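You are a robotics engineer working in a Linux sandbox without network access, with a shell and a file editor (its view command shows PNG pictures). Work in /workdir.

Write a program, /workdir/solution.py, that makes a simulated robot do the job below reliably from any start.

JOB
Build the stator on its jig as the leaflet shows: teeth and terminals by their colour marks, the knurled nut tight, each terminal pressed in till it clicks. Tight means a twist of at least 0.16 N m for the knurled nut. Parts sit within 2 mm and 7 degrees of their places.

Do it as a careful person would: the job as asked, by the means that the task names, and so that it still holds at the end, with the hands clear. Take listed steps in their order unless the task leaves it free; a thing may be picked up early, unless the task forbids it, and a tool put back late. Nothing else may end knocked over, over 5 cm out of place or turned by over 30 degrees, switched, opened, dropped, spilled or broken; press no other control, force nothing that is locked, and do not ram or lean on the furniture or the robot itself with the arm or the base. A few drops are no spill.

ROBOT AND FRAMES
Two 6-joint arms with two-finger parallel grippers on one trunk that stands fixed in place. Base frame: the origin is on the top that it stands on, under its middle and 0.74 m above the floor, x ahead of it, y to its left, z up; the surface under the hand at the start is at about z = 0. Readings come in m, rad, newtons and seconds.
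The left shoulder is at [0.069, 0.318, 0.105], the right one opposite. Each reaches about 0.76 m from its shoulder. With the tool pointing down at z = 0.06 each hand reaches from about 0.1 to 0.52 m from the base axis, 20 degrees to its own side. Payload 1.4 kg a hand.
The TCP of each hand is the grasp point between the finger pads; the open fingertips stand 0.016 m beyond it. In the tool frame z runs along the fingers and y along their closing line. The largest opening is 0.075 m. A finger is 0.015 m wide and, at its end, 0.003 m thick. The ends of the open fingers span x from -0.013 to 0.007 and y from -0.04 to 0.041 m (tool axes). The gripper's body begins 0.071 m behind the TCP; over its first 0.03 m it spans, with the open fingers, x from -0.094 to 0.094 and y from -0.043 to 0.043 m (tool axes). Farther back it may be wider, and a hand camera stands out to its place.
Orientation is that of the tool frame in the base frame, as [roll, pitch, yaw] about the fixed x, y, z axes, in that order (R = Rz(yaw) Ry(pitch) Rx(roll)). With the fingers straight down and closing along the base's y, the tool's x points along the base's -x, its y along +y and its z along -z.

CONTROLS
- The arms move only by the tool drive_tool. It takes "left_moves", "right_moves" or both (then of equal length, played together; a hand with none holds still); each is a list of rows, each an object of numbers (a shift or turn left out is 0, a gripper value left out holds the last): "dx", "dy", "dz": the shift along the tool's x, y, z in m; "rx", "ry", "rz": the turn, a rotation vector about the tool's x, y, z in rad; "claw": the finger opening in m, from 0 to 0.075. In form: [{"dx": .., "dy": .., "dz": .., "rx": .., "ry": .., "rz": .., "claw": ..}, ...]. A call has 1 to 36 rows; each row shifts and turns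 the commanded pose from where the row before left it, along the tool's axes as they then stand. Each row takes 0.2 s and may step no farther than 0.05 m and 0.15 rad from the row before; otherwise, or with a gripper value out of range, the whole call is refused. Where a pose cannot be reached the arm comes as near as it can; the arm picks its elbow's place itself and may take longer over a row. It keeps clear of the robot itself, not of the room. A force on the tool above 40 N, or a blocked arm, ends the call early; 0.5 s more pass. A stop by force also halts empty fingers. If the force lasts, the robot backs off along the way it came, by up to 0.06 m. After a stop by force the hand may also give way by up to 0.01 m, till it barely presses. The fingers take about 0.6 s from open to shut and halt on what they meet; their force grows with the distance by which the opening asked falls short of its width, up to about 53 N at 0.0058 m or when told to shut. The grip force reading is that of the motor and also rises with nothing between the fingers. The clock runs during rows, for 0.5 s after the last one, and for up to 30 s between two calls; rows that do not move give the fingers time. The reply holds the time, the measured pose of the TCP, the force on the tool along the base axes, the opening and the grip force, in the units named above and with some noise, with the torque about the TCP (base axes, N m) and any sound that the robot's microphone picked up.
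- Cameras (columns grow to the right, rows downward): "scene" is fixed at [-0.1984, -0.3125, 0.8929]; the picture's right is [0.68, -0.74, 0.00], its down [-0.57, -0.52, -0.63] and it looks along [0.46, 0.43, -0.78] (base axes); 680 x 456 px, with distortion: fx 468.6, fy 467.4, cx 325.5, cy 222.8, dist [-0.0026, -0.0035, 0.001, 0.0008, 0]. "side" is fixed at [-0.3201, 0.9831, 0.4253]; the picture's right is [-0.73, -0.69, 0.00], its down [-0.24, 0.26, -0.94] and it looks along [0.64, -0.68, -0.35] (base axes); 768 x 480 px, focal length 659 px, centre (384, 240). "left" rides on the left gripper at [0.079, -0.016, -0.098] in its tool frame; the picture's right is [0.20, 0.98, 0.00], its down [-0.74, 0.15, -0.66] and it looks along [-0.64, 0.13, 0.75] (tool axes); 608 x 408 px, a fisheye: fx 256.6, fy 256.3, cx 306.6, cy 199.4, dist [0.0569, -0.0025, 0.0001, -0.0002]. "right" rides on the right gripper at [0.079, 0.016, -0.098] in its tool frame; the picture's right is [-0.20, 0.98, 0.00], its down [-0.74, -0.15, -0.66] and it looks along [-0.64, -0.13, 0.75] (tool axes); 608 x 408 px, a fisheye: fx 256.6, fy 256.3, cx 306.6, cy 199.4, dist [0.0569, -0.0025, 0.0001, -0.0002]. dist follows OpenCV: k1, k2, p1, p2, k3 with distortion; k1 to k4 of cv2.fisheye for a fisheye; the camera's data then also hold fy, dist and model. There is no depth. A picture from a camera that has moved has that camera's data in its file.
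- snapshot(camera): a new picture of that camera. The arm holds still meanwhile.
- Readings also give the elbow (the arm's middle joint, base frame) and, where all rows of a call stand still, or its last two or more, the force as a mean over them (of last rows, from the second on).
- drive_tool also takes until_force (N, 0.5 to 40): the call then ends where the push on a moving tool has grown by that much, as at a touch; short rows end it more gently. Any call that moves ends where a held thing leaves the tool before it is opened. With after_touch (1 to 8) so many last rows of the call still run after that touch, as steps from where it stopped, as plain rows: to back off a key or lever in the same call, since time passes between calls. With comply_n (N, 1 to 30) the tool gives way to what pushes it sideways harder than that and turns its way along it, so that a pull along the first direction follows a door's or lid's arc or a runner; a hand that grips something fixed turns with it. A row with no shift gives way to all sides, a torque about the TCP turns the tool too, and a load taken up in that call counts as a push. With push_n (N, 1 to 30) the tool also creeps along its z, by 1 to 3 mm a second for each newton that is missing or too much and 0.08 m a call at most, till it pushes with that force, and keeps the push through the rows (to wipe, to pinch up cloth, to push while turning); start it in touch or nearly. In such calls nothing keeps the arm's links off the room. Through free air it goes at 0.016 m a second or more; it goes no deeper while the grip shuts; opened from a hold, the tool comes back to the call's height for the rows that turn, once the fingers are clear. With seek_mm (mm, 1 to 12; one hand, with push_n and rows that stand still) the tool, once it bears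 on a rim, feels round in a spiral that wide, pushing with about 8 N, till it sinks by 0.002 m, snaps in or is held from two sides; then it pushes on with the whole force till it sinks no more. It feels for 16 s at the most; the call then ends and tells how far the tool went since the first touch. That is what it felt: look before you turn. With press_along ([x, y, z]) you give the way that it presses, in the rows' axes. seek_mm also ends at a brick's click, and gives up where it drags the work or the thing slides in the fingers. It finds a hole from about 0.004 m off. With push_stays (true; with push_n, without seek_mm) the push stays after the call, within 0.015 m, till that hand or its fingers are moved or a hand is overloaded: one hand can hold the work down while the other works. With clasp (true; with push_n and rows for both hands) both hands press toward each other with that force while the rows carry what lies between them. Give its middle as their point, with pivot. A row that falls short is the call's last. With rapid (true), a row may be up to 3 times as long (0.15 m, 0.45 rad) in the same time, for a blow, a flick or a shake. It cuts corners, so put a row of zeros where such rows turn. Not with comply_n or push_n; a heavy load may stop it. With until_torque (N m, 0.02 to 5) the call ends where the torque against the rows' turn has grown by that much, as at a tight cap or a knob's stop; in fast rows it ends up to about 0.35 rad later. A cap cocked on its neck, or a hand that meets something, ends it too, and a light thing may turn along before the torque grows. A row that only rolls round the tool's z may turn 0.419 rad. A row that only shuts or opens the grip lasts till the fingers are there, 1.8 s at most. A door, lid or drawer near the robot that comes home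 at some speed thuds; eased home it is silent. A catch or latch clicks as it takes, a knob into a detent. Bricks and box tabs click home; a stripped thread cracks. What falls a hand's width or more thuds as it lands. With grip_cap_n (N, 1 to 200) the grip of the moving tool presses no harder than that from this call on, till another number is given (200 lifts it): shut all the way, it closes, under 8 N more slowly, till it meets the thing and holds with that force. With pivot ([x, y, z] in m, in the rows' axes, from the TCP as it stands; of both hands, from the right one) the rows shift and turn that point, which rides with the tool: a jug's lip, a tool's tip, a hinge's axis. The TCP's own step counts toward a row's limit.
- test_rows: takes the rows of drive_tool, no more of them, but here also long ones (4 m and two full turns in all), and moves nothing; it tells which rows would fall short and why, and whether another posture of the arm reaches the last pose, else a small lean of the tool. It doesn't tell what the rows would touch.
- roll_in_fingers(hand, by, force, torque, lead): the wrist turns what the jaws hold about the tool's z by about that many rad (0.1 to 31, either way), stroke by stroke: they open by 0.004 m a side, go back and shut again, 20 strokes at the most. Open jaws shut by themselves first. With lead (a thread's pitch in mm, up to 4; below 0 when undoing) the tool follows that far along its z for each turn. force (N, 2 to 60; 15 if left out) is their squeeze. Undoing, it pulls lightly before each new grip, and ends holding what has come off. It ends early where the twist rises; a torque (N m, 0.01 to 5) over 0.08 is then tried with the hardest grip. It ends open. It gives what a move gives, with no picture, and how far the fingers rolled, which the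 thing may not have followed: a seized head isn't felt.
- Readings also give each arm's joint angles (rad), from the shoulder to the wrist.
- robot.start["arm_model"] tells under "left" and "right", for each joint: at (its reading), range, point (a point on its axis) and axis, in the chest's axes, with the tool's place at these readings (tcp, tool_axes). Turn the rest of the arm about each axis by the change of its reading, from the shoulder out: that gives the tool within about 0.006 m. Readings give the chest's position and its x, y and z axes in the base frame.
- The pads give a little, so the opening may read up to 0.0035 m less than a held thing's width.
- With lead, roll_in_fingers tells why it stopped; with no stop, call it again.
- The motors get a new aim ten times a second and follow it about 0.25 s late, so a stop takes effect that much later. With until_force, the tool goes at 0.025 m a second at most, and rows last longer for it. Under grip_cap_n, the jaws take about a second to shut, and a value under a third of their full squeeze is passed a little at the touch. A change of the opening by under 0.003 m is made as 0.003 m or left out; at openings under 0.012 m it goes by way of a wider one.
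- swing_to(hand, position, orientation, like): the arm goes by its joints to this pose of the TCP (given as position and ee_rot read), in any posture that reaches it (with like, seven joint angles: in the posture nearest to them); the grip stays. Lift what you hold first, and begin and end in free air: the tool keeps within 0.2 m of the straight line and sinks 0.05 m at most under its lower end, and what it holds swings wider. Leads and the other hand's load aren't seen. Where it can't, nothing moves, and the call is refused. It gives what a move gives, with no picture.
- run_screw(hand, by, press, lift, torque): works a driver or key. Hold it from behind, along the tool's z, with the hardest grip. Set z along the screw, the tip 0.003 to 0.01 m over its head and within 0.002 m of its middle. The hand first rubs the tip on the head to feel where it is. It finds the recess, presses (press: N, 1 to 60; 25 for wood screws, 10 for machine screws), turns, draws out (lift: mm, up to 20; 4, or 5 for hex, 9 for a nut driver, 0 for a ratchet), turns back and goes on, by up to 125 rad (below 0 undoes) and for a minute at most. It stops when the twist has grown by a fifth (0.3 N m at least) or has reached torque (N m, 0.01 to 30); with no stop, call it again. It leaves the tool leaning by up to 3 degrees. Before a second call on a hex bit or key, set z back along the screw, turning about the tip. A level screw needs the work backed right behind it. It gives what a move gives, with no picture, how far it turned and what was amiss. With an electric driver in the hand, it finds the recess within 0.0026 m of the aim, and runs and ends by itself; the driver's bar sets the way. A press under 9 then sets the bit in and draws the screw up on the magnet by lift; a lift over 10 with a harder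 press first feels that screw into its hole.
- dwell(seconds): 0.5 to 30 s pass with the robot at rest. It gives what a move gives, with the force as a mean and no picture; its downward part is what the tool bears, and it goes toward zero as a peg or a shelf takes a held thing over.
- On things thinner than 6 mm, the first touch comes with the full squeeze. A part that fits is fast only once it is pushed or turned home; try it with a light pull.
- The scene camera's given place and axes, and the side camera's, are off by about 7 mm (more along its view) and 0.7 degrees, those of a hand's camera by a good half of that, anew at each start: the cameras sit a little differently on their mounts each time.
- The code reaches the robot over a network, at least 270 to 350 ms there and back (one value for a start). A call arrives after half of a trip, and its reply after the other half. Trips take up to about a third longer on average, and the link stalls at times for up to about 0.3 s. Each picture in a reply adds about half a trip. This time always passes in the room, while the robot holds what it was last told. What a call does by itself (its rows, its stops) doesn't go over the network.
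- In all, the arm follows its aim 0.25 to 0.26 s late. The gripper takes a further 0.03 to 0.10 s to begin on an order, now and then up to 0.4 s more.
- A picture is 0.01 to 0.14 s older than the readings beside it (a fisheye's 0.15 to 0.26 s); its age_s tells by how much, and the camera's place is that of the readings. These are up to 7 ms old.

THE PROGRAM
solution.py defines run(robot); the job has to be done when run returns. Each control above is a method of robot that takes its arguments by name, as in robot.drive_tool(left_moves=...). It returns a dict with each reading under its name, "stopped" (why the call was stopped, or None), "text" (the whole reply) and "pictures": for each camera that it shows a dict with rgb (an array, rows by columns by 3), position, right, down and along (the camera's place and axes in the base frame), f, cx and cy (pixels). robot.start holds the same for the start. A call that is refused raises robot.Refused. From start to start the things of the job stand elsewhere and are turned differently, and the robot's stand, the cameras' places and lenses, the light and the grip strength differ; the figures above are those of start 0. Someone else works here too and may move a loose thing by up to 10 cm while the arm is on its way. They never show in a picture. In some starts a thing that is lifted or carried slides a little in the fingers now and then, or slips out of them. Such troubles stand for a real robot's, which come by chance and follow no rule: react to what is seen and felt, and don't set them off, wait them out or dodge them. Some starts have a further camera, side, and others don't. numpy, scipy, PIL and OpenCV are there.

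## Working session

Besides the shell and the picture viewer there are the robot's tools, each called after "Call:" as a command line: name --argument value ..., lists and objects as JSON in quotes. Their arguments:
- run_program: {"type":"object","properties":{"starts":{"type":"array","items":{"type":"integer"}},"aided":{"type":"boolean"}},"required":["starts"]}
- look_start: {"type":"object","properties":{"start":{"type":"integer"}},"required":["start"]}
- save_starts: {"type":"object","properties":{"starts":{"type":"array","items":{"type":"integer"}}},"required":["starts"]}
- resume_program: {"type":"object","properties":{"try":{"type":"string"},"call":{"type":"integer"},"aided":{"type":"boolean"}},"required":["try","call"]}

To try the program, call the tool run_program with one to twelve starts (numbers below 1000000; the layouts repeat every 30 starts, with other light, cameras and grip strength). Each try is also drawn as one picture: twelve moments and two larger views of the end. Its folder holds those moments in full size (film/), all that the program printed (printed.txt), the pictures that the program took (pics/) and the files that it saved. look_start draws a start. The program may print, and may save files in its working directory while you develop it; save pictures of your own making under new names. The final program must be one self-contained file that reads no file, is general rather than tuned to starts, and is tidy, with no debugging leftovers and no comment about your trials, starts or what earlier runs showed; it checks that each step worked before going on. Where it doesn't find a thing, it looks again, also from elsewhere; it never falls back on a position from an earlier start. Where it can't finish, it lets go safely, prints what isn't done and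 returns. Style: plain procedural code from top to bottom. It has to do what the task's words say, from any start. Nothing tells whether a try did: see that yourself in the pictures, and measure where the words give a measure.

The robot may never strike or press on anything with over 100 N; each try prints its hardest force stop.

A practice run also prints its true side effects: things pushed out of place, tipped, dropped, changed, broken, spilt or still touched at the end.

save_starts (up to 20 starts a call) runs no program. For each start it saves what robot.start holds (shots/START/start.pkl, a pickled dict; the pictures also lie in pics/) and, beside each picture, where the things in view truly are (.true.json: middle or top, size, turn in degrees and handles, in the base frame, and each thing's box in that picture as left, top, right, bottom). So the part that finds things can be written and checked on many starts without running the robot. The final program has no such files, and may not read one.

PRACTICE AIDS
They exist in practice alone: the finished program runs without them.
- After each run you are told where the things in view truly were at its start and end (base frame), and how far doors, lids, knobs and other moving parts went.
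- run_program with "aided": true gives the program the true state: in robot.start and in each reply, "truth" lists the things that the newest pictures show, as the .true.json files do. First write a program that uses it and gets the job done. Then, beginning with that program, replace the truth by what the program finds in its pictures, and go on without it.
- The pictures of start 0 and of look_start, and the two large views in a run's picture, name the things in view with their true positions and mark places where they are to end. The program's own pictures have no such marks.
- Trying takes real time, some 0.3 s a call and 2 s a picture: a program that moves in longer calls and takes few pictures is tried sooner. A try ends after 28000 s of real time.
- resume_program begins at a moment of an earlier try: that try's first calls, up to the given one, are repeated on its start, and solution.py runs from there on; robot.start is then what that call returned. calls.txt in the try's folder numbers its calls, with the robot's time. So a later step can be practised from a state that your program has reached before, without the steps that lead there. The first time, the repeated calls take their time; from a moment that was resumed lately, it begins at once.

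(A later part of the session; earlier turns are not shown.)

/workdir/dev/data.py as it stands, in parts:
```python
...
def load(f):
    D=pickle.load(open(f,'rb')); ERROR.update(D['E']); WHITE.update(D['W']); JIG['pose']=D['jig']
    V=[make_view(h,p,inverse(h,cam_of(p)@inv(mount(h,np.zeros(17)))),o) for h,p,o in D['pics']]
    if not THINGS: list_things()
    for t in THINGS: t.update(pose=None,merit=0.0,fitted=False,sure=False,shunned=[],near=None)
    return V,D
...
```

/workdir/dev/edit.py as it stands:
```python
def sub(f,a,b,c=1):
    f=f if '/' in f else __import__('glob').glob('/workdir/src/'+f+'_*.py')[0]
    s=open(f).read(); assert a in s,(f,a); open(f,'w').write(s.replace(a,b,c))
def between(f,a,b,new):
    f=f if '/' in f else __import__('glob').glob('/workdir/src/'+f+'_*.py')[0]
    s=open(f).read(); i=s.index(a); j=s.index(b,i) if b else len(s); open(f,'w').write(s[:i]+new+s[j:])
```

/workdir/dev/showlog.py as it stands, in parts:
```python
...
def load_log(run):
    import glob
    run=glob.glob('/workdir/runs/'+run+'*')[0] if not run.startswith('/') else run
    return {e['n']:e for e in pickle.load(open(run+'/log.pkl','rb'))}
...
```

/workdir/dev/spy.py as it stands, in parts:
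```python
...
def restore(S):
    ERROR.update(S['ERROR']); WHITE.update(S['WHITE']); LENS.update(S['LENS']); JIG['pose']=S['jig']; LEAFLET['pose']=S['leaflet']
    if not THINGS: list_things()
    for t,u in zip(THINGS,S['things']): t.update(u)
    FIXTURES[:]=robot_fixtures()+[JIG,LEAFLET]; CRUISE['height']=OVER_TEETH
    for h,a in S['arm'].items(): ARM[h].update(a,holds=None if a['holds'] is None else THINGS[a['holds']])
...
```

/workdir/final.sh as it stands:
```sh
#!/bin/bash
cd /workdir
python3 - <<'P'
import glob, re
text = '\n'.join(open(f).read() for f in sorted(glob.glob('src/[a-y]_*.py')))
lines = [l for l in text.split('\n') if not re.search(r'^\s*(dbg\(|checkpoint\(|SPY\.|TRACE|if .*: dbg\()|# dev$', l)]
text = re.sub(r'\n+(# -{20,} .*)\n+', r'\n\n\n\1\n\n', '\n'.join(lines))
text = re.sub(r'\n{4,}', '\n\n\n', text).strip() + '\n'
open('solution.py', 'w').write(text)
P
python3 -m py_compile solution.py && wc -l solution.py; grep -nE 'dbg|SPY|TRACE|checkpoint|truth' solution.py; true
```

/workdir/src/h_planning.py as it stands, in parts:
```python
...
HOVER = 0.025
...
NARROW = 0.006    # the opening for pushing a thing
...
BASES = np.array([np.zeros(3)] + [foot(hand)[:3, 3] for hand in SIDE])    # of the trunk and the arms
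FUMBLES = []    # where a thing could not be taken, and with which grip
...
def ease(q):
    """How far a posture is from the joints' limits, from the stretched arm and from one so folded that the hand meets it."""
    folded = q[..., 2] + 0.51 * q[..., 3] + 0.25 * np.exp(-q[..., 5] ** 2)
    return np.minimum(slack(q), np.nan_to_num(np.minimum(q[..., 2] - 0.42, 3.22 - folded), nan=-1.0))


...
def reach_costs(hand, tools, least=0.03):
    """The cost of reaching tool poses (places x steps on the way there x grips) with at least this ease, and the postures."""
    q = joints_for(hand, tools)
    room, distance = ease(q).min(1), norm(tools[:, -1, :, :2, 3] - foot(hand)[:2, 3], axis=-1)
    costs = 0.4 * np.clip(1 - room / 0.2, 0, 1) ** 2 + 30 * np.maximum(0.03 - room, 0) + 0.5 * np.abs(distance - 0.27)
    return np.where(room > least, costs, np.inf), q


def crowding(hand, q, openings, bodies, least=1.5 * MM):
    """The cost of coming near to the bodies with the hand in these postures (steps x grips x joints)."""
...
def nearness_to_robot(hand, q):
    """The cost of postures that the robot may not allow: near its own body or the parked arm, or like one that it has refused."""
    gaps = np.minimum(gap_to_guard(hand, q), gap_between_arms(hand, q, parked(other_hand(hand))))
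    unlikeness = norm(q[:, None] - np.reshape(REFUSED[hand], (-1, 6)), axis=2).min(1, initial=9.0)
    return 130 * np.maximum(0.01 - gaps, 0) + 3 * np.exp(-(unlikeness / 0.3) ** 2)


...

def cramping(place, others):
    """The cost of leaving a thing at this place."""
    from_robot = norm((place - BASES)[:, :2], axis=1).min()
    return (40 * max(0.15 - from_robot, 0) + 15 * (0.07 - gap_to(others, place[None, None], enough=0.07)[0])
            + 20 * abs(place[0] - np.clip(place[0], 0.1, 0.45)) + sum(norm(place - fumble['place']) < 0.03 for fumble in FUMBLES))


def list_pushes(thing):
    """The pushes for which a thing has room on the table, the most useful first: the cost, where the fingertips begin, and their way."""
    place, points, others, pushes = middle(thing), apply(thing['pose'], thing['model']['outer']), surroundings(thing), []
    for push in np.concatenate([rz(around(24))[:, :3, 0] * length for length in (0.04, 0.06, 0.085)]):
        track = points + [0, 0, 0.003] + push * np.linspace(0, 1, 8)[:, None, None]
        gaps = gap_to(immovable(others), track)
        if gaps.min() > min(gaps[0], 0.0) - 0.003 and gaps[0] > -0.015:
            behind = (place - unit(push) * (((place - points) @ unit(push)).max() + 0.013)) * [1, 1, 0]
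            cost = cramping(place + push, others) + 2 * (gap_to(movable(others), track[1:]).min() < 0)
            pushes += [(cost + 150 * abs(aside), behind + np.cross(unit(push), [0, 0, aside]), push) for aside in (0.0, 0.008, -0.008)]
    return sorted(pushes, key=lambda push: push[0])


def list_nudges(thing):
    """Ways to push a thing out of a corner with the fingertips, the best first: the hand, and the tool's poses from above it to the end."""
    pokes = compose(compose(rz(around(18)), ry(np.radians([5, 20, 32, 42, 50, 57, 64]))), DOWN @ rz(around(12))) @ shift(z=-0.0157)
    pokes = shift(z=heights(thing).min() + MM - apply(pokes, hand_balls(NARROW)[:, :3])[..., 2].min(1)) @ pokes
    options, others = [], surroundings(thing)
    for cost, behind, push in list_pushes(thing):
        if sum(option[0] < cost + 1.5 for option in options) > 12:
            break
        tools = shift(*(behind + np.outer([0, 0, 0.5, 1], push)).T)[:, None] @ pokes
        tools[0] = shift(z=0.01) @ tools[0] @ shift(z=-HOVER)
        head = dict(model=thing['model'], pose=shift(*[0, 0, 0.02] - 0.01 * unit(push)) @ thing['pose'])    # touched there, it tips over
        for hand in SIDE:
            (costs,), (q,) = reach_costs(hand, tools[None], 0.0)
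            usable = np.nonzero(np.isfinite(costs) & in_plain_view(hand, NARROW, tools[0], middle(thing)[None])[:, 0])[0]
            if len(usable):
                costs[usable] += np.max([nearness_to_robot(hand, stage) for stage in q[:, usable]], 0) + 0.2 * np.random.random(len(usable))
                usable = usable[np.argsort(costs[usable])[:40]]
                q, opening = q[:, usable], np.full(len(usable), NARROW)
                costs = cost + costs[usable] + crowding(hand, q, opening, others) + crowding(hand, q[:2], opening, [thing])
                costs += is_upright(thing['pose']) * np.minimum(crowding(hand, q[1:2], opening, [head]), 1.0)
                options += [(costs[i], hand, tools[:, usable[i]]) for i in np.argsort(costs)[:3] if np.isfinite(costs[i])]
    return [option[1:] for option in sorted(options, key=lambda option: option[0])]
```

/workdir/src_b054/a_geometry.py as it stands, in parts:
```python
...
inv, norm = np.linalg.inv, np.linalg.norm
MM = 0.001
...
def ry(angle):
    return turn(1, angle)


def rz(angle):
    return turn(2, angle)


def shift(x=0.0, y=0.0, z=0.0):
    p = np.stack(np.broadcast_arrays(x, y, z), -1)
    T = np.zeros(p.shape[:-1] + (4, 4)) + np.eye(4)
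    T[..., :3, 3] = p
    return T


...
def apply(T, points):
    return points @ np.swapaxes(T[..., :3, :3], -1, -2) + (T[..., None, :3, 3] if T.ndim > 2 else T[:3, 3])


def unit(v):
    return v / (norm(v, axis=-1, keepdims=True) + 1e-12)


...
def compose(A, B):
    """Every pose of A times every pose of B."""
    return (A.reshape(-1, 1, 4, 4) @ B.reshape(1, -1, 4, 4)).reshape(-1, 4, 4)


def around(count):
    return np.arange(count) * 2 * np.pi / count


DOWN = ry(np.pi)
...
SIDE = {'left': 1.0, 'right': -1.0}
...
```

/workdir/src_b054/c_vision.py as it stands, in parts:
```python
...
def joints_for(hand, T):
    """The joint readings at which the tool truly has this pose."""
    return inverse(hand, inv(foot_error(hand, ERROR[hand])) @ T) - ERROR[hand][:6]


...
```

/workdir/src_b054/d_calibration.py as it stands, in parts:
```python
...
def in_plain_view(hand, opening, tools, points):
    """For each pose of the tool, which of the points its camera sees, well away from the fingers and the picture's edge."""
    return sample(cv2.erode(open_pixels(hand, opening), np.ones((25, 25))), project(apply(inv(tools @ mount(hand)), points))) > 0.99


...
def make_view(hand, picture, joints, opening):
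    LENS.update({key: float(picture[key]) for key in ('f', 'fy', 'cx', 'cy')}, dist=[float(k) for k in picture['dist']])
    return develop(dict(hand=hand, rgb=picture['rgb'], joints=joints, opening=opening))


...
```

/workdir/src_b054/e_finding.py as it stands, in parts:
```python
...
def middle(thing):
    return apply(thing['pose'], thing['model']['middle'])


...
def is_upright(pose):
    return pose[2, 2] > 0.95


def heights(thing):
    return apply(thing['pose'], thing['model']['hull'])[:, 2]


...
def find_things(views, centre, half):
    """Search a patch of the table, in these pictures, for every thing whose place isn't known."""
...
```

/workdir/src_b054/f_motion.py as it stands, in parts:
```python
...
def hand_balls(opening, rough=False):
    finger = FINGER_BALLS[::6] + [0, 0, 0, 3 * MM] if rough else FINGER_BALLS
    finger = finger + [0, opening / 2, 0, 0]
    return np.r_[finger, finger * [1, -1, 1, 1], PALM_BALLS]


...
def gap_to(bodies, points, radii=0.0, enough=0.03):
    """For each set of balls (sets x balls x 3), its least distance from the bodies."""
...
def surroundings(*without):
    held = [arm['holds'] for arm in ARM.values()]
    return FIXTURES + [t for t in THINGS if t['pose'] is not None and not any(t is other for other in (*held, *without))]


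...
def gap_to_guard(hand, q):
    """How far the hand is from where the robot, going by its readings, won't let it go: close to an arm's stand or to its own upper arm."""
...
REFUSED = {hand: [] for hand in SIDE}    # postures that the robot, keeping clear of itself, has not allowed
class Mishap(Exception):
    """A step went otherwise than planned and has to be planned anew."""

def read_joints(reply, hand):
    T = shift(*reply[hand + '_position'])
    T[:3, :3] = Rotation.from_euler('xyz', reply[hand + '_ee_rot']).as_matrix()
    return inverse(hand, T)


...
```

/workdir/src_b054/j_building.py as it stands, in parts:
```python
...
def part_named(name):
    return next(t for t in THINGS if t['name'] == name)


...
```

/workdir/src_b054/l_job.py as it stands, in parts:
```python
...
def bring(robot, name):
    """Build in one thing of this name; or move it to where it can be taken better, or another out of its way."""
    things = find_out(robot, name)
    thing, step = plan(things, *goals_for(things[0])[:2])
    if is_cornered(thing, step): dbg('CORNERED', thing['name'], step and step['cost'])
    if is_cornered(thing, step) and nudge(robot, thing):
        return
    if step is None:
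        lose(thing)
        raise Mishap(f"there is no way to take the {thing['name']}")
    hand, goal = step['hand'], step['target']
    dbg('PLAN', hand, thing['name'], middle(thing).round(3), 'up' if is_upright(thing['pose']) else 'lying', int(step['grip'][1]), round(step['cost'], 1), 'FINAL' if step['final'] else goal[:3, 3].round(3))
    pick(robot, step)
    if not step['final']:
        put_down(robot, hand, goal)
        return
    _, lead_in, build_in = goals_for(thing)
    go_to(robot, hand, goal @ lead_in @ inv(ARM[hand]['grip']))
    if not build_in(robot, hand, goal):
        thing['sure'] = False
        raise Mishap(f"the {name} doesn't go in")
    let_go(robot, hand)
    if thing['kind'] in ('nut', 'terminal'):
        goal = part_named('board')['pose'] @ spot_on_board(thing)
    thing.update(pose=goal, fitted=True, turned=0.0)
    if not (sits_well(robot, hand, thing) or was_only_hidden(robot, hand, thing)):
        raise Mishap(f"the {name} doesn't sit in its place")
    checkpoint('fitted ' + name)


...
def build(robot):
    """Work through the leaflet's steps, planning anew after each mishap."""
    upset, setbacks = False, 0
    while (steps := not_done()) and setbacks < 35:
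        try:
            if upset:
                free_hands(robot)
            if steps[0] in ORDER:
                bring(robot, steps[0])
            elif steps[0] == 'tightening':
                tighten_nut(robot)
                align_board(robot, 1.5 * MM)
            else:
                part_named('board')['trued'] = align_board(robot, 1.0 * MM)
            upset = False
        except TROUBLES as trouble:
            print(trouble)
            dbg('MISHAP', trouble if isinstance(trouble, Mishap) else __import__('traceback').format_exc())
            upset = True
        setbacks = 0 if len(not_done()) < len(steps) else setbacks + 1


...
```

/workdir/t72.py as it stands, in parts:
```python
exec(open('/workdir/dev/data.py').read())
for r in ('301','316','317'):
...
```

```bash
cd /workdir; grep -v -i -E "^(jig|found|missing)" runs/055_start1/debug.txt | cut -c1-190 | tail -60; echo ======; cut -c1-190 runs/055_start16/debug.txt | tail -32; awk '{print $NF}' runs/055_start1/calls.txt | uniq -c | awk '$2=="test_rows"{printf "%s ",$1}'; echo; awk '{print $NF}' runs/055_start16/calls.txt | uniq -c | awk '$2=="test_rows"{printf "%s ",$1}'
```

```text
[359]   call test_rows right {} t None F None w None {'right hand would fall short': "row 13, 14, 15, 16 (row 13: the arm would meet the robot's body; short by 0.027 m and 0.0 rad; no clear 
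[360]   call test_rows right {} t None F None w None {'right hand would fall short': "row 12, 13, 14, 15, 16 (row 12: the arm would meet the robot's body; short by 0.01 m and 0.0 rad; no cle
[361]   call test_rows right {} t None F None w None {'right hand would fall short': 'row 11, 12, 13, 14, 15, 16 (row 11: the arm would meet the other arm; short by 0.019 m and 0.017 rad; no
[362]   call test_rows right {} t None F None w None {'right hand would fall short': 'row 14, 15, 16 (row 14: the arm would meet the other arm; short by 0.015 m and 0.0 rad; no clear posture
[363]   call test_rows right {} t None F None w None {'right hand would fall short': 'row 11, 12, 13, 14, 15, 16 (row 11: the arm would meet the other arm; short by 0.016 m and 0.017 rad; no
[364]   call test_rows right {} t None F None w None {'right hand would fall short': 'row 13, 14, 15, 16 (row 13: the arm would meet the other arm; short by 0.012 m and 0.0 rad; no clear pos
[365]   call test_rows left {} t None F None w None {'left hand would fall short': "row 11, 12, 13, 14, 15, 16 (row 11: the arm would meet the robot's body; short by 0.007 m and 0.052 rad; n
[366]   call test_rows right {} t None F None w None {'every row is in reach': ''}
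[366] NUDGE right blue tooth [0.109 0.308 0.012] [-0.02   0.035  0.   ] [-0.33  0.58 -0.74]
[367]    travel right (1.7 2.8 -2.2 | 0.1 -0.1 -0.1) [ 3. -2. -2.  5.  3.  1.]
[368] inspect blue tooth 0.597 0.843 (-4.6 -1.0 4.8 | 0.6 2.6 -0.8) T[0.123,0.3,0.011]120/90
[369]    home [2.8 0.5 0.9]
[370]    home [1.8 0.7 0.6]
[371] down 0.0 [-0.0017 -0.0003 -0.0008] [0.3, 0.4, 1.7]
[372] down 0.003 [-0.0015  0.     -0.002 ] [-4.0, -8.6, 0.2]
[373] down 0.006 [-0.0004 -0.0003 -0.0019] [0.4, 0.8, 1.9]
[374] pushed (2.1 -3.9 -10.9 | 0.7 0.6 0.7) [1.9, 1.8, -0.6]
[376]    travel right (2.7 0.1 0.2 | -0.0 0.3 0.1) [-1.  1.  0.  4. -2.  1.]
[377]    travel left (0.1 -1.0 1.1 | 0.2 -0.3 -0.2) [ 4. -4.  7. -8.  0.  7.]
[379]    travel left (-0.5 0.3 -0.8 | -0.4 -0.1 0.3) [ 3.  1. -1.  2.  2.  1.]
[382]    travel left (-0.4 -1.0 -0.0 | -0.2 0.1 0.0) [ 5. -6.  6. -2.  3.  2.]
[384]    travel left (-2.7 1.1 1.5 | 0.2 0.0 0.1) [-1.  5. -4. -3. -3. -4.]
[385]    travel right (-2.1 0.5 0.7 | 0.0 -0.3 -0.2) [ 2.  4. -2. -3. -1. -1.]
[386] search [('blue tooth', array([0.098, 0.326, 0.014]), np.float64(0.63))]
[386] CORNERED blue tooth None
[387]    travel right (1.8 -1.5 -0.7 | 0.1 0.0 0.1) [-2. -4.  5. -3.  0. -2.]
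[388]   call test_rows left {} t None F None w None {'left hand would fall short': "row 10, 11, 12, 13, 14, 15, 16 (row 10: the arm would meet the robot's body; short by 0.005 m and 0.035 ra
[389]   call test_rows left {} t None F None w None {'left hand would fall short': "row 11, 12, 13, 14, 15, 16 (row 11: the arm would meet the robot's body; short by 0.026 m and 0.192 rad; n
[390]   call test_rows left {} t None F None w None {'left hand would fall short': "row 11, 12, 13, 14, 15, 16 (row 11: the arm would meet the robot's body; short by 0.007 m and 0.035 rad; n
[391]   call test_rows left {} t None F None w None {'left hand would fall short': "row 10, 11, 12, 13, 14, 15, 16 (row 10: the arm would meet the robot's body; short by 0.005 m and 0.035 ra
[392]   call test_rows left {} t None F None w None {'left hand would fall short': "row 11, 12, 13, 14, 15, 16 (row 11: the arm would meet the robot's body; short by 0.009 m and 0.07 rad; no
[393]   call test_rows left {} t None F None w None {'left hand would fall short': "row 11, 12, 13, 14, 15, 16 (row 11: the arm would meet the robot's body; short by 0.026 m and 0.192 rad; n
[394]   call test_rows left {} t None F None w None {'left hand would fall short': "row 11, 12, 13, 14, 15, 16 (row 11: the arm would meet the robot's body; short by 0.026 m and 0.192 rad; n
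[395]   call test_rows right {} t None F None w None {'right hand would fall short': 'row 11, 12, 13, 14, 15, 16 (row 11: the arm would meet the other arm; short by 0.021 m and 0.035 rad; no
[396]   call test_rows right {} t None F None w None {'right hand would fall short': 'row 11, 12, 13, 14, 15, 16 (row 11: the arm would meet the other arm; short by 0.009 m and 0.017 rad; no
[397]   call test_rows right {} t None F None w None {'right hand would fall short': 'row 11, 12, 13, 14, 15, 16 (row 11: the arm would meet the other arm; short by 0.018 m and 0.035 rad; no
[398]   call test_rows right {} t None F None w None {'right hand would fall short': 'row 11, 12, 13, 14, 15, 16 (row 11: the arm would meet the other arm; short by 0.004 m and 0.0 rad; no c
[399]   call test_rows right {} t None F None w None {'right hand would fall short': 'row 13, 14, 15, 16 (row 13: the arm would meet the other arm; short by 0.015 m and 0.0 rad; no clear pos
[400]   call test_rows right {} t None F None w None {'right hand would fall short': 'row 11, 12, 13, 14, 15, 16 (row 11: the arm would meet the other arm; short by 0.024 m and 0.0 rad; no c
[401]   call test_rows right {} t None F None w None {'right hand would fall short': 'row 13, 14, 15, 16 (row 13: the arm would meet the other arm; short by 0.022 m and 0.0 rad; no clear pos
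[402]    travel left (0.0 1.3 -0.1 | 0.1 -0.3 0.2) [ 4. -1. -1. -2.  3. -3.]
[404]    travel left (-2.1 0.3 0.5 | 0.2 0.3 -0.4) [-1. 11. -7. -3. -1. -2.]
[406]    anchored left (-0.1 0.5 -0.0 | 0.0 -0.0 -0.0)
[407]    travel left (-0.4 0.2 -0.5 | -0.2 0.1 -0.1) [ 3. -2.  0. -1.  1.  4.]
[409]    travel left (-0.2 0.7 1.8 | 0.3 0.1 0.1) [-2.  1.  3. -5. -5. -3.]
[410]    travel right (-1.7 2.3 0.8 | -0.3 0.3 0.0) [ 3.  8. -7.  2. -3.  4.]
[411] search [('blue tooth', array([0.098, 0.326, 0.013]), np.float64(0.64))]
[411] CORNERED blue tooth None
[412]    travel right (0.9 -4.4 -0.6 | 0.3 -0.2 -0.3) [ -7.   2.  -0.  -1.  -1. -12.]
[413]   call test_rows left {} t None F None w None {'left hand would fall short': "row 10, 11, 12, 13, 14, 15, 16 (row 10: the arm would meet the robot's body; short by 0.005 m and 0.035 ra
[414]   call test_rows left {} t None F None w None {'left hand would fall short': "row 11, 12, 13, 14, 15, 16 (row 11: the arm would meet the robot's body; short by 0.025 m and 0.175 rad; n
[415]   call test_rows left {} t None F None w None {'left hand would fall short': "row 11, 12, 13, 14, 15, 16 (row 11: the arm would meet the robot's body; short by 0.025 m and 0.175 rad; n
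[416]   call test_rows left {} t None F None w None {'left hand would fall short': "row 11, 12, 13, 14, 15, 16 (row 11: the arm would meet the robot's body; short by 0.025 m and 0.175 rad; n
[417]   call test_rows right {} t None F None w None {'right hand would fall short': 'row 11, 12, 13, 14, 15, 16 (row 11: the arm would meet the other arm; short by 0.022 m and 0.035 rad; no
[418]   call test_rows right {} t None F None w None {'right hand would fall short': 'row 11, 12, 13, 14, 15, 16 (row 11: the arm would meet the other arm; short by 0.01 m and 0.017 rad; no 
[419]   call test_rows right {} t None F None w None {'right hand would fall short': 'row 11, 12, 13, 14, 15, 16 (row 11: the arm would meet the other arm; short by 0.019 m and 0.035 rad; no
[420]   call test_rows right {} t None F None w None {'right hand would fall short': 'row 11, 12, 13, 14, 15, 16 (row 11: the arm would meet the other arm; short by 0.006 m and 0.017 rad; no
[421]   call test_rows right {} t None F None w None {'right hand would fall short': 'row 13, 14, 15, 16 (row 13: the arm would meet the other arm; short by 0.017 m and 0.0 rad; no clear pos
[422]   call test_rows right {} t None F None w None {'right hand would fall short': 'row 13, 14, 15, 16 (row 13: the arm would meet the other arm; short by 0.022 m and 0.0 rad; no clear pos
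[422] END t 1010.7
======
[216]   call test_rows left {} t None F None w None {'left hand would fall short': "row 11, 12, 13, 14, 15, 16 (row 11: the arm would meet the robot's body; short by 0.019 m and 0.157 rad; n
[217]   call test_rows left {} t None F None w None {'left hand would fall short': "row 11, 12, 13, 14, 15, 16 (row 11: the arm would meet the robot's body; short by 0.024 m and 0.227 rad; n
[218]   call test_rows left {} t None F None w None {'left hand would fall short': "row 11, 12, 13 (row 11: the arm would meet the robot's body; short by 0.024 m and 0.227 rad; another postu
[219]   call test_rows left {} t None F None w None {'left hand would fall short': "row 11, 12, 13, 14, 15, 16 (row 11: the arm would meet the robot's body; short by 0.024 m and 0.227 rad; n
[220]   call test_rows left {} t None F None w None {'left hand would fall short': "row 11, 12, 13, 14, 15, 16 (row 11: the arm would meet the robot's body; short by 0.023 m and 0.227 rad; a
[221]   call test_rows left {} t None F None w None {'left hand would fall short': "row 11, 12, 13, 14, 15, 16 (row 11: the arm would meet the robot's body; short by 0.023 m and 0.227 rad; n
[222]   call test_rows left {} t None F None w None {'left hand would fall short': "row 11, 12, 13, 14, 15, 16 (row 11: the arm would meet the robot's body; short by 0.023 m and 0.227 rad; n
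[223]    travel left (-0.3 -1.3 -1.1 | 0.6 -0.8 -0.3) [-7. -5. -3.  1. -8. -6.]
[225]    travel left (-1.6 2.4 1.5 | -0.6 -0.6 0.2) [-6. -3. -0.  7.  1. -9.]
[227]    travel left (-3.5 -2.4 2.0 | 0.1 -0.1 -0.3) [ 3.  7. -0. -5. -1.  6.]
[229]    travel left (2.8 3.1 -1.4 | -0.5 0.3 0.3) [-2.  0.  5.  2.  5. -5.]
[230]    travel right (-1.9 6.4 0.6 | -0.7 -0.1 0.3) [ 4.  3. -3. -1. -4. 11.]
[231] search [('red tooth', array([0.115, 0.385, 0.009]), np.float64(0.72))]
[231] CORNERED red tooth None
[232]    anchored right (-0.1 0.1 -0.4 | -0.1 0.0 0.0)
[233]    travel right (0.6 -0.8 -2.6 | 0.3 0.2 -0.1) [  1.   0. -10.  14.   6.  -2.]
[234]   call test_rows left {} t None F None w None {'left hand would fall short': "row 12, 13, 14, 15, 16 (row 12: the arm would meet the robot's body; short by 0.01 m and 0.0 rad; no clear
[235]   call test_rows left {} t None F None w None {'left hand would fall short': "row 11, 12, 13, 14, 15, 16 (row 11: the arm would meet the robot's body; short by 0.02 m and 0.122 rad; no
[236]   call test_rows left {} t None F None w None {'left hand would fall short': "row 12, 13, 14, 15, 16 (row 12: the arm would meet the robot's body; short by 0.01 m and 0.0 rad; no clear
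[237]   call test_rows left {} t None F None w None {'left hand would fall short': "row 9, 10, 11, 12, 13, 14, 15, 16 (row 9: the arm would meet the robot's body; short by 0.02 m and 0.157 r
[238]   call test_rows left {} t None F None w None {'left hand would fall short': "row 9, 10, 11, 12, 13, 14, 15, 16 (row 9: the arm would meet the robot's body; short by 0.02 m and 0.157 r
[239]   call test_rows left {} t None F None w None {'every row is in reach': ''}
[239] NUDGE left red tooth [0.115 0.385 0.009] [-0.03   0.052  0.   ] [-0.32 -0.12 -0.94]
[240]    travel left (-0.7 -2.8 -0.0 | 0.5 -0.4 -0.2) [ 3. -5.  6.  4. -7.  2.]
[241] rivals [0.41 0.52 0.47 0.17 0.2  0.45 0.44 0.24 0.21] [0.6  0.62 0.58 0.03 0.11 0.54 0.61 0.3  0.11]
[241] inspect red tooth 0.523 0.62 (-1.4 -0.5 0.6 | -0.8 -5.5 -1.8) T[0.11,0.386,0.011]104/90
[242]    home [ 0.6  0.4 -0.7]
[243] down 0.0 [ 0.0002  0.0007 -0.0005] [0.4, -0.1, 1.7]
[244] down 0.003 [ 0.0005  0.0005 -0.0014] [4.2, -0.3, 3.8]
[245] down 0.006 [ 0.0006  0.0006 -0.0016] [3.8, 0.5, 7.2]
[246] pushed (-2.1 1.6 -15.7 | 0.0 -0.8 0.0) [0.0, -0.2, -0.6]
[247] END t 531.1
1 24 5 20 9 30 30 30 13 14 10 
1 4 1 1 1 2 1 27 6 
```

```bash
cd /workdir && export OMP_NUM_THREADS=1 OPENBLAS_NUM_THREADS=1; ./final.sh; grep -n -A14 "class Spy" dev/spy.py | cut -c1-220; grep -n "test_rows" dev/spy.py | cut -c1-260; ls runs/055_start1 runs/055_start16; grep -E "NUDGE|search \[|CORNERED|pushed" runs/055_start1/debug.txt runs/055_start16/debug.txt | cut -d: -f2- | cut -c1-120
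```

```text
2319 solution.py
8:class Spy:
9-    def __init__(s,robot):
10-        global SPY; SPY=s
11-        s.r=robot; s.start=robot.start; s.Refused=robot.Refused; s.n=0; s.log=[]; s.servo=[]; s.last=robot.start; s.loud=False; s.truth=None
12-    def __getattr__(s,name):
13-        def call(**k):
14-            r=getattr(s.r,name)(**k); s.n+=1
15-            if name=='snapshot':
16-                h=k['camera']; s.log.append(dict(h=h,pic=r['pictures'][h],truth=r.get('truth'),r=s.last,name='',n=s.n,state=state())); s.truth=r.get('truth')
17-            else:
18-                if 't' in r: s.last=r
19-                extra={a:b for a,b in r.items() if not a.startswith(('left_','right_','chest')) and 'joints allow' not in a and a not in ('t','text','pictures','truth','stops so far') and b is not None}
20-                if extra or s.loud:
21-                    h=k.get('hand') or ('left' if 'left_moves' in k else 'right')
22-                    dbg('  call',name,h,{a:b for a,b in k.items() if 'moves' not in a},'t',r.get('t'),'F',r.get(h+'_ft_force'),'w',r.get(h+'_grip_width'),extra)
runs/055_start1:
calls.txt
ck_80.pkl
debug.txt
film
film.png
log.pkl
pics
printed.txt
servo.pkl
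solution.py

runs/055_start16:
calls.txt
ck_80.pkl
debug.txt
film
film.png
log.pkl
pics
printed.txt
servo.pkl
solution.py
[82] NUDGE left blue tooth [0.111 0.359 0.031] [ 0.   -0.04  0.  ] [-0.63 -0.23 -0.74]
[87] pushed (-0.9 -1.0 -15.6 | 0.2 -0.3 0.1) [-1.2, -0.3, -0.7]
[98] search [('blue tooth', array([0.114, 0.318, 0.012]), np.float64(0.69))]
[98] CORNERED blue tooth None
[134] search [('blue tooth', array([0.115, 0.317, 0.012]), np.float64(0.73))]
[134] CORNERED blue tooth None
[140] NUDGE left blue tooth [0.115 0.317 0.012] [ 0.   -0.04  0.  ] [-0.38 -0.66 -0.64]
[148] pushed (-1.4 1.3 -15.2 | -0.3 -0.2 -0.0) [-1.0, -1.0, 0.0]
[159] search [('blue tooth', array([0.106, 0.306, 0.015]), np.float64(0.64))]
[161] CORNERED blue tooth None
[192] search [('blue tooth', array([0.106, 0.306, 0.014]), np.float64(0.63))]
[195] CORNERED blue tooth None
[215] search [('blue tooth', array([0.106, 0.306, 0.014]), np.float64(0.67))]
[219] CORNERED blue tooth None
[259] search [('blue tooth', array([0.106, 0.306, 0.014]), np.float64(0.64))]
[263] CORNERED blue tooth None
[303] search [('blue tooth', array([0.106, 0.306, 0.014]), np.float64(0.66))]
[307] CORNERED blue tooth None
[347] search [('blue tooth', array([0.106, 0.306, 0.011]), np.float64(0.68))]
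[352] CORNERED blue tooth None
[366] NUDGE right blue tooth [0.109 0.308 0.012] [-0.02   0.035  0.   ] [-0.33  0.58 -0.74]
[374] pushed (2.1 -3.9 -10.9 | 0.7 0.6 0.7) [1.9, 1.8, -0.6]
[386] search [('blue tooth', array([0.098, 0.326, 0.014]), np.float64(0.63))]
[386] CORNERED blue tooth None
[411] search [('blue tooth', array([0.098, 0.326, 0.013]), np.float64(0.64))]
[411] CORNERED blue tooth None
[83] NUDGE left red tooth [0.14  0.302 0.031] [-0.024  0.032  0.   ] [-0.41 -0.34 -0.85]
[87] pushed (-1.4 -0.3 -13.8 | -0.1 -0.3 -0.3) [0.1, -0.9, 0.7]
[98] search [('red tooth', array([0.137, 0.313, 0.01 ]), np.float64(0.82))]
[122] CORNERED red tooth None
[123] NUDGE left red tooth [0.137 0.313 0.01 ] [ 0.022 -0.082  0.   ] [-0.53  0.   -0.85]
[126] CORNERED red tooth None
[127] NUDGE left red tooth [0.135 0.313 0.009] [0.    0.085 0.   ] [-0.5  -0.18 -0.85]
[130] CORNERED red tooth None
[131] NUDGE left red tooth [0.136 0.313 0.013] [0.    0.085 0.   ] [-0.5  -0.18 -0.85]
[139] pushed (1.0 1.0 -13.4 | -0.3 -0.1 -0.0) [-0.6, 0.1, -0.2]
[151] search [('red tooth', array([0.121, 0.368, 0.012]), np.float64(0.74))]
[173] CORNERED red tooth None
[174] NUDGE left red tooth [0.121 0.368 0.012] [-0.022  0.082  0.   ] [-0.26 -0.46 -0.85]
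[182] pushed (-5.0 1.0 -15.2 | -0.5 -1.6 -0.0) [1.5, 0.0, -1.0]
[193] search [('red tooth', array([0.114, 0.382, 0.014]), np.float64(0.6))]
[193] CORNERED red tooth None
[231] search [('red tooth', array([0.115, 0.385, 0.009]), np.float64(0.72))]
[231] CORNERED red tooth None
[239] NUDGE left red tooth [0.115 0.385 0.009] [-0.03   0.052  0.   ] [-0.32 -0.12 -0.94]
[246] pushed (-2.1 1.6 -15.7 | 0.0 -0.8 0.0) [0.0, -0.2, -0.6]
```

```bash
cd /workdir && export OMP_NUM_THREADS=1 OPENBLAS_NUM_THREADS=1; cat > t74.py <<'E'
exec(open('/workdir/dev/data.py').read())
run,n,name=sys.argv[1],int(sys.argv[2]),sys.argv[3].replace('_',' ')
L=load_log(run); k=max(i for i in L if i<=n); S=L[k]['state']; restore(S)
t=part_named(name); K=min(i for i in L if i>n); 
pose=pickle.load(open('/tmp/x','rb')) if 0 else None
if t['pose'] is None:
    find_things([make_view(L[i]['h'],L[i]['pic'],read_joints(L[i]['r'],L[i]['h']),0.075) for i in sorted(i for i in L if i<=n)[-4:]],t['near'][:2],(0.08,0.08))
print(middle(t).round(3),{h:len(REFUSED[h]) for h in SIDE})
t0=time.process_time(); N=list_nudges(t); print(len(N),time.process_time()-t0)
for h,T in N[:14]:
    q=joints_for(h,T); print(h[0],((T[-1]-T[1])[:2,3]*1e3).round(),'q0',q[0].round(2),'q1',q[1].round(2),'g',(gap_to_guard(h,q)*1e3).round(),'e',ease(q).round(2))
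E
(python3 t74.py 055_start1 98 blue_tooth > /tmp/o1 2>&1 & python3 t74.py 055_start16 193 red_tooth > /tmp/o2 2>&1; wait); cat /tmp/o1; grep test_rows runs/055_start1/debug.txt | sed -n '2,15p;26,30p' | sed 's/call test_rows//; s/{} t None F None w None//; s/hand would fall short//' | cut -c1-150;  cat /tmp/o2;  grep -E "^\[(19[4-9]|20[0-7])\].*test_rows" runs/055_start16/debug.txt | sed 's/call test_rows//; s/{} t None F None w None//; s/hand would fall short//' | cut -c1-150
```

```text
[0.114 0.318 0.012] {'left': 0, 'right': 0}
25 18.331560733
l [ 0. 40.] q0 [ 0.36  0.08  2.31  1.4   1.31 -1.29] q1 [ 0.4   0.1   2.43  1.25  1.29 -1.27] g [19. 13. 12. 13.] e [0.14 0.1  0.08 0.07]
l [-16.  58.] q0 [ 0.34  0.12  2.27  1.4   1.33 -1.31] q1 [ 0.37  0.13  2.39  1.26  1.31 -1.29] g [30. 23. 16. 10.] e [0.13 0.14 0.09 0.05]
l [ -0. -85.] q0 [-0.25  0.06  2.32  1.34  1.95  1.11] q1 [-0.3   0.08  2.43  1.19  1.98  1.07] g [20. 14. 12. 13.] e [0.15 0.1  0.08 0.1 ]
l [16. 58.] q0 [ 0.38  0.04  2.35  1.39  1.31 -1.28] q1 [ 0.41  0.06  2.47  1.25  1.28 -1.25] g [ 7.  3.  9. 17.] e [0.11 0.06 0.06 0.08]
l [-16.  58.] q0 [ 0.11  0.1   2.29  1.38  1.26 -1.21] q1 [ 0.15  0.11  2.41  1.24  1.24 -1.18] g [30. 22. 14.  9.] e [0.15 0.12 0.09 0.08]
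l [ -0. -85.] q0 [-0.53  0.14  2.25  1.42  1.45 -1.43] q1 [-0.52  0.15  2.37  1.28  1.45 -1.42] g [17. 11. 11. 11.] e [0.11 0.16 0.09 0.04]
l [ -0. -85.] q0 [-0.48  0.11  2.26  1.38  1.88  1.22] q1 [-0.52  0.13  2.38  1.23  1.9   1.19] g [22. 16. 15. 15.] e [0.16 0.15 0.09 0.07]
l [ 0. 40.] q0 [ 0.12  0.05  2.33  1.38  1.25 -1.2 ] q1 [ 0.16  0.07  2.45  1.23  1.23 -1.17] g [18. 12. 11. 13.] e [0.13 0.08 0.08 0.08]
l [ 0. 40.] q0 [ 0.08  0.11  2.31  1.49  1.23 -1.8 ] q1 [ 0.12  0.12  2.43  1.35  1.2  -1.77] g [22. 13. 13. 13.] e [0.05 0.09 0.08 0.08]
l [10. 39.] q0 [ 0.38  0.04  2.35  1.39  1.31 -1.28] q1 [ 0.41  0.06  2.47  1.25  1.28 -1.25] g [ 7.  3.  7. 12.] e [0.11 0.06 0.06 0.07]
l [-22.  82.] q0 [ 0.34  0.12  2.27  1.4   1.33 -1.31] q1 [ 0.37  0.13  2.39  1.26  1.31 -1.29] g [30. 23. 13.  3.] e [0.13 0.14 0.07 0.03]
l [-22.  82.] q0 [ 0.11  0.1   2.29  1.38  1.26 -1.21] q1 [ 0.15  0.11  2.41  1.24  1.24 -1.18] g [30. 22. 13.  3.] e [0.15 0.12 0.09 0.08]
l [-16.  58.] q0 [ 0.07  0.15  2.26  1.5   1.24 -1.81] q1 [ 0.11  0.16  2.38  1.36  1.21 -1.78] g [33. 22. 16. 10.] e [0.04 0.13 0.1  0.08]
r [ 0. 40.] q0 [1.23 0.84 1.13 0.57 1.04 0.82] q1 [1.26 0.92 1.11 0.51 1.05 0.85] g [15.  7.  7.  6.] e [0.71 0.69 0.5  0.24]
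[101]    left  {'left ': "row 12, 13, 14, 15, 16 (row 12: the arm would meet the robot's body; short by 0.018 m and 0.0 rad; no clear posture reaches 
[102]    left  {'left ': "row 13, 14, 15, 16 (row 13: the arm would meet the robot's body; short by 0.02 m and 0.0 rad; no clear posture reaches the l
[103]    left  {'left ': "row 11, 12, 13, 14, 15, 16 (row 11: the arm would meet the robot's body; short by 0.021 m and 0.105 rad; no clear posture re
[104]    left  {'left ': "row 12, 13, 14 (row 12: the arm would meet the robot's body; short by 0.021 m and 0.0 rad; no clear posture reaches the last
[105]    left  {'left ': "row 13, 14, 15, 16 (row 13: the arm would meet the robot's body; short by 0.022 m and 0.0 rad; no clear posture reaches the 
[106]    left  {'left ': "row 12, 13, 14 (row 12: the arm would meet the robot's body; short by 0.021 m and 0.0 rad; no clear posture reaches the last
[107]    left  {'left ': "row 12, 13, 14, 15, 16 (row 12: the arm would meet the robot's body; short by 0.023 m and 0.0 rad; no clear posture reaches 
[108]    left  {'left ': "row 13, 14, 15, 16 (row 13: the arm would meet the robot's body; short by 0.024 m and 0.0 rad; no clear posture reaches the 
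[109]    left  {'left ': "row 12, 13, 14, 15, 16 (row 12: the arm would meet the robot's body; short by 0.018 m and 0.0 rad; no clear posture reaches 
[110]    left  {'left ': "row 13, 14, 15, 16 (row 13: the arm would meet the robot's body; short by 0.034 m and 0.017 rad; no clear posture reaches th
[111]    left  {'left ': "row 11, 12, 13, 14, 15, 16 (row 11: the arm would meet the robot's body; short by 0.021 m and 0.105 rad; no clear posture re
[112]    left  {'left ': "row 13, 14, 15, 16 (row 13: the arm would meet the robot's body; short by 0.033 m and 0.017 rad; no clear posture reaches th
[113]    left  {'left ': "row 13, 14, 15, 16 (row 13: the arm would meet the robot's body; short by 0.02 m and 0.0 rad; no clear posture reaches the l
[114]    right  {'right ': 'row 11, 12, 13, 14, 15, 16 (row 11: the arm would meet the other arm; short by 0.024 m and 0.0 rad; no clear posture reach
[136]    left  {'left ': "row 12, 13, 14, 15, 16 (row 12: the arm would meet the robot's body; short by 0.016 m and 0.0 rad; no clear posture reaches 
[137]    left  {'left ': "row 14 (row 14: the arm would meet the robot's body; short by 0.034 m and 0.017 rad; no clear posture reaches the last pose 
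[138]    left  {'left ': "row 13, 14, 15, 16 (row 13: the arm would meet the robot's body; short by 0.008 m and 0.0 rad; no clear posture reaches the 
[139]    left  {'left ': "row 13, 14, 15, 16 (row 13: the arm would meet the robot's body; short by 0.012 m and 0.0 rad; no clear posture reaches the 
[140]    left  {'every row is in reach': ''}
[0.115 0.385 0.01 ] {'left': 0, 'right': 0}
33 8.861465316
l [-22.  82.] q0 [-0.22 -0.03  2.34  1.43  1.49 -1.47] q1 [-0.21 -0.01  2.46  1.28  1.48 -1.47] g [14.  9.  6. 13.] e [0.11 0.07 0.09 0.15]
l [-22.  82.] q0 [-0.47  0.19  2.23  1.48  1.4  -1.41] q1 [-0.45  0.21  2.35  1.34  1.39 -1.39] g [18. 10.  6. 20.] e [0.06 0.15 0.17 0.15]
l [-22.  82.] q0 [-0.24  0.18  2.25  1.49  1.48 -1.5 ] q1 [-0.23  0.2   2.37  1.34  1.47 -1.5 ] g [19. 11.  7. 18.] e [0.05 0.13 0.15 0.19]
l [-42.  74.] q0 [-0.48  0.12  2.23  1.38  1.44 -0.87] q1 [-0.46  0.15  2.35  1.23  1.43 -0.85] g [30. 23.  6. 10.] e [0.16 0.12 0.15 0.22]
l [-16.  58.] q0 [-0.47  0.19  2.23  1.48  1.4  -1.41] q1 [-0.45  0.21  2.35  1.34  1.39 -1.39] g [18. 10.  5.  8.] e [0.06 0.15 0.18 0.16]
l [-42.  74.] q0 [-0.46  0.23  2.18  1.49  1.4  -1.4 ] q1 [-0.44  0.25  2.3   1.35  1.39 -1.39] g [28. 20.  6. 12.] e [0.05 0.19 0.17 0.16]
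l [-16.  58.] q0 [-0.01  0.13  2.3   1.48  1.56 -1.6 ] q1 [-0.01  0.16  2.42  1.34  1.56 -1.59] g [21. 11.  5.  7.] e [0.05 0.09 0.08 0.09]
l [-16.  58.] q0 [-0.22 -0.03  2.34  1.43  1.49 -1.47] q1 [-0.21 -0.01  2.46  1.28  1.48 -1.47] g [14.  9.  4.  8.] e [0.11 0.07 0.08 0.11]
l [-42.  74.] q0 [-0.27  0.1   2.26  1.38  1.51 -0.99] q1 [-0.26  0.13  2.37  1.24  1.51 -0.99] g [28. 20.  5. 10.] e [0.15 0.12 0.12 0.16]
l [ 0. 60.] q0 [-0.25  0.14  2.3   1.48  1.48 -1.51] q1 [-0.23  0.16  2.42  1.34  1.48 -1.5 ] g [ 8.  1.  2. 12.] e [0.06 0.09 0.13 0.18]
l [ 0. 60.] q0 [-0.    0.09  2.35  1.48  1.55 -1.59] q1 [-0.    0.12  2.47  1.33  1.55 -1.59] g [10.  1.  2. 11.] e [0.06 0.05 0.07 0.1 ]
l [ 0. 60.] q0 [-0.    0.26  2.29  1.51  1.55 -1.59] q1 [-0.    0.28  2.4   1.37  1.55 -1.59] g [15.  2.  3. 13.] e [0.02 0.1  0.11 0.14]
l [ 0. 85.] q0 [-0.    0.09  2.35  1.48  1.55 -1.59] q1 [-0.    0.12  2.47  1.33  1.55 -1.59] g [10.  1.  5. 19.] e [0.06 0.05 0.08 0.14]
l [-30.  52.] q0 [-0.68  0.11  2.24  1.36  1.37 -0.74] q1 [-0.66  0.14  2.36  1.21  1.36 -0.72] g [30. 25. 13.  7.] e [0.14 0.1  0.14 0.19]
[196]    left  {'left ': "row 11, 12, 13, 14, 15, 16 (row 11: the arm would meet the robot's body; short by 0.011 m and 0.07 rad; no clear posture rea
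[197]    left  {'left ': "row 8, 9, 10, 12, 13, 14, 15, 16 (row 8: the arm would meet the robot's body; short by 0.009 m and 0.087 rad; no clear postu
[198]    left  {'left ': "row 12, 13, 14, 15, 16 (row 12: the arm would meet the robot's body; short by 0.029 m and 0.0 rad; no clear posture reaches 
[199]    left  {'left ': "row 14, 15, 16 (row 14: the arm would meet the robot's body; short by 0.044 m and 0.0 rad; no clear posture reaches the last
[200]    left  {'left ': "row 13, 14, 15, 16 (row 13: the arm would meet the robot's body; short by 0.024 m and 0.0 rad; no clear posture reaches the 
[201]    left  {'left ': "row 13, 14, 15, 16 (row 13: the arm would meet the robot's body; short by 0.013 m and 0.0 rad; no clear posture reaches the 
[202]    left  {'left ': "row 12, 13, 14, 15, 16 (row 12: the arm would meet the robot's body; short by 0.029 m and 0.0 rad; no clear posture reaches 
[203]    left  {'left ': "row 11, 12, 13, 14, 15, 16 (row 11: the arm would meet the robot's body; short by 0.011 m and 0.07 rad; no clear posture rea
[204]    left  {'left ': "row 8, 9, 10, 12, 13, 14, 15, 16 (row 8: the arm would meet the robot's body; short by 0.009 m and 0.087 rad; no clear postu
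[205]    left  {'left ': "row 11, 12, 13, 14, 15, 16 (row 11: the arm would meet the robot's body; short by 0.012 m and 0.105 rad; no clear posture re
[206]    left  {'left ': "row 11, 12, 13, 14, 15, 16 (row 11: the arm would meet the robot's body; short by 0.012 m and 0.105 rad; no clear posture re
[207]    left  {'left ': "row 11, 12, 13, 14, 15, 16 (row 11: the arm would meet the robot's body; short by 0.016 m and 0.122 rad; another posture of 
```

```bash
cd /workdir && export OMP_NUM_THREADS=1 OPENBLAS_NUM_THREADS=1; python3 - <<'E'
exec(open('/workdir/dev/edit.py').read())
between('h','def cramping(place, others):','def list_pushes','''def cramping(place, others):
    """The cost of leaving a thing at this place. The hands keep farther from an arm's stand beside it than before it."""
    offsets = np.abs(place - BASES)[:, :2]
    room = min(norm(offsets[0]) - 0.04, *norm(np.maximum(offsets[1:] - [0, 0.04], 0), axis=1))
    return (40 * max(0.11 - room, 0) + 15 * (0.07 - gap_to(others, place[None, None], enough=0.07)[0])
            + 20 * abs(place[0] - np.clip(place[0], 0.1, 0.45)) + sum(norm(place - fumble['place']) < 0.03 for fumble in FUMBLES))


''')
sub('h','''cost = cramping(place + push, others) + 2''','''cost = cramping(place + push, others) + 0.5 * cramping(place + push / 2, others) + 2''')
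between('h','def list_nudges(thing):',None,'''def distinct(options):
    """These nudges (cost, hand, tool poses, postures), the cheapest first, without those that are much like a cheaper one."""
    kept = []
    for option in sorted(options, key=lambda option: option[0]):
        if np.isfinite(option[0]) and all(norm(option[3] - other[3]) > 0.3 for other in kept):
            kept.append(option)
    return kept


def list_nudges(thing):
    """Ways to push a thing out of a corner with the fingertips, the best first: the hand, and the tool's poses from above it to the end."""
    pokes = compose(compose(rz(around(18)), ry(np.radians([5, 20, 30, 40, 48, 56, 64]))), DOWN @ rz(around(12))) @ shift(z=-0.0157)
    pokes = shift(z=heights(thing).min() + MM - apply(pokes, hand_balls(NARROW)[:, :3])[..., 2].min(1)) @ pokes
    options, others = [], surroundings(thing)
    for cost, behind, push in list_pushes(thing):
        if sum(option[0] < cost + 1.5 for option in options) > 20:
            break
        tools = shift(*(behind + np.outer([0, 0, 0.5, 1], push)).T)[:, None] @ pokes
        tools[0] = shift(z=0.01) @ tools[0] @ shift(z=-HOVER)
        head = dict(model=thing['model'], pose=shift(*[0, 0, 0.02] - 0.01 * unit(push)) @ thing['pose'])    # touched there, it tips over
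        for hand in SIDE:
            (costs,), (q,) = reach_costs(hand, tools[None])
            usable = np.nonzero(np.isfinite(costs) & in_plain_view(hand, NARROW, tools[0], middle(thing)[None])[:, 0])[0]
            if len(usable):
                folding = 20 * np.maximum(q[:, usable, 2] + 0.51 * q[:, usable, 3] - 3.0, 0).max(0)
                costs[usable] += np.max([nearness_to_robot(hand, stage) for stage in q[:, usable]], 0) + folding + 0.2 * np.random.random(len(usable))
                usable = usable[np.argsort(costs[usable])[:30]]
                q, opening = q[:, usable], np.full(len(usable), NARROW)
                costs = cost + costs[usable] + crowding(hand, q, opening, others) + crowding(hand, q[:2], opening, [thing])
                costs += is_upright(thing['pose']) * np.minimum(crowding(hand, q[1:2], opening, [head]), 1.0)
                options += distinct([(costs[i], hand, tools[:, usable[i]], q[:, i]) for i in range(len(usable))])[:4]
    return [option[1:3] for option in distinct(options)]
''')
sub('f','''def read_joints(reply, hand):''','''class DeadEnd(Mishap):
    """No way has been found to go on with a step."""


def read_joints(reply, hand):''')
sub('l','''raise Mishap(f"there is no way to take''','''raise DeadEnd(f"there is no way to take''')
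E
grep -n -B3 -A4 "upset = True" src/l_job.py
python3 - <<'E'
exec(open('/workdir/dev/edit.py').read())
sub('l','''            upset = True
''','''            upset, setbacks = True, setbacks + 3 * isinstance(trouble, DeadEnd)
''')
E
(python3 t74.py 055_start1 98 blue_tooth | head -9;  python3 t56.py 01_013 08_032 ) > /tmp/o1 2>&1 & (python3 t74.py 055_start16 193 red_tooth | head -7; python3 t56.py 16 17 20) > /tmp/o2 2>&1; wait; cat /tmp/o1 /tmp/o2
```

```text
109-        except TROUBLES as trouble:
110-            print(trouble)
111-            dbg('MISHAP', trouble if isinstance(trouble, Mishap) else __import__('traceback').format_exc())
112:            upset = True
113-        setbacks = 0 if len(not_done()) < len(steps) else setbacks + 1
114-
115-
116-def stand_back(robot):
[0.114 0.318 0.012] {'left': 0, 'right': 0}
20 29.561658234
r [10. 39.] q0 [1.25 0.85 1.09 0.63 1.07 0.82] q1 [1.27 0.93 1.07 0.56 1.08 0.84] g [11.  3.  8. 12.] e [0.67 0.65 0.44 0.11]
r [10. 39.] q0 [1.32 0.65 1.46 0.31 1.31 1.2 ] q1 [1.34 0.74 1.42 0.26 1.32 1.21] g [ 2. -5. -0. -2.] e [0.86 0.85 0.85 0.7 ]
l [16. 58.] q0 [ 0.38  0.03  2.33  1.38  1.31 -1.27] q1 [ 0.42  0.04  2.46  1.24  1.29 -1.24] g [14.  9. 14. 23.] e [0.13 0.08 0.08 0.1 ]
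l [ -0. -85.] q0 [-0.26  0.02  2.33  1.33  1.94  1.09] q1 [-0.31  0.04  2.44  1.18  1.97  1.04] g [20. 14. 10. 13.] e [0.14 0.09 0.07 0.08]
l [16. 58.] q0 [ 0.14 -0.    2.36  1.36  1.25 -1.18] q1 [ 0.18  0.02  2.48  1.22  1.23 -1.14] g [14.  8. 12. 23.] e [0.1  0.05 0.08 0.13]
r [-20.  35.] q0 [1.2  0.94 0.93 0.72 1.05 0.78] q1 [1.23 1.01 0.91 0.66 1.06 0.8 ] g [35. 28. 18.  8.] e [0.51 0.49 0.33 0.08]
r [-10.  39.] q0 [ 1.36  0.52  1.8  -0.08  1.55  1.51] q1 [ 1.37  0.63  1.74 -0.12  1.56  1.52] g [10.  6. -2. -6.] e [0.54 0.54 0.53 0.52]
01 43 l l l r7l l l l r l l r2l <[0.111, 0.359] None n14 l [43.0, -74.0]>r49(5.0)l S:l M:l B:l N:r39l B:l11(4.6)l Y:l15l R:r8l
08 21 l r r l l l l r_141r l r l r_45r S:l M:l B:r N:r B:[yellow terminal]r7<[0.144, -0.298] None n20 r [42.0, -42.0]>r5r Y:r8r R:r8r
[0.115 0.385 0.01 ] {'left': 0, 'right': 0}
18 24.155537343
l [-42.  74.] q0 [-0.47  0.08  2.25  1.36  1.44 -0.86] q1 [-0.46  0.11  2.37  1.21  1.44 -0.84] g [29. 23.  6.  9.] e [0.15 0.11 0.14 0.2 ]
l [ 43. -74.] q0 [-0.86  0.12  2.21  1.38  1.64 -1.19] q1 [-0.87  0.15  2.32  1.23  1.65 -1.2 ] g [15. 11.  6. 21.] e [0.16 0.21 0.15 0.11]
l [-22.  82.] q0 [-0.46  0.15  2.25  1.47  1.4  -1.4 ] q1 [-0.44  0.18  2.37  1.32  1.39 -1.38] g [17. 10.  6. 20.] e [0.07 0.14 0.19 0.17]
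l [-16.  58.] q0 [-0.67  0.17  2.22  1.45  1.32 -1.28] q1 [-0.64  0.19  2.34  1.31  1.3  -1.26] g [23. 18. 11. 14.] e [0.09 0.17 0.2  0.17]
l [ 42. -42.] q0 [-1.04  0.14  2.19  1.38  1.56 -1.05] q1 [-1.04  0.16  2.3   1.24  1.56 -1.05] g [ 5.  1.  4. 18.] e [0.15 0.2  0.16 0.14]
16 43 l l r7l [blue tooth]l6<[0.141, 0.299] None n17 l [20.0, -35.0]>l40l l l r l_58l l l l l S:l M:l B:l N:r30l B:l Y:l8l R:r
17 12 l r r l l r r l_141l r l r l3l S:l M:r(5.0) B:r N:r B:r9r Y:r R:r
20 22 l l l r_16r l l l l l l l l S:l M:l B:r N:r129l B:<[0.129, -0.322] None n10 r [43.0, 74.0]>l Y:l8l R:r
```

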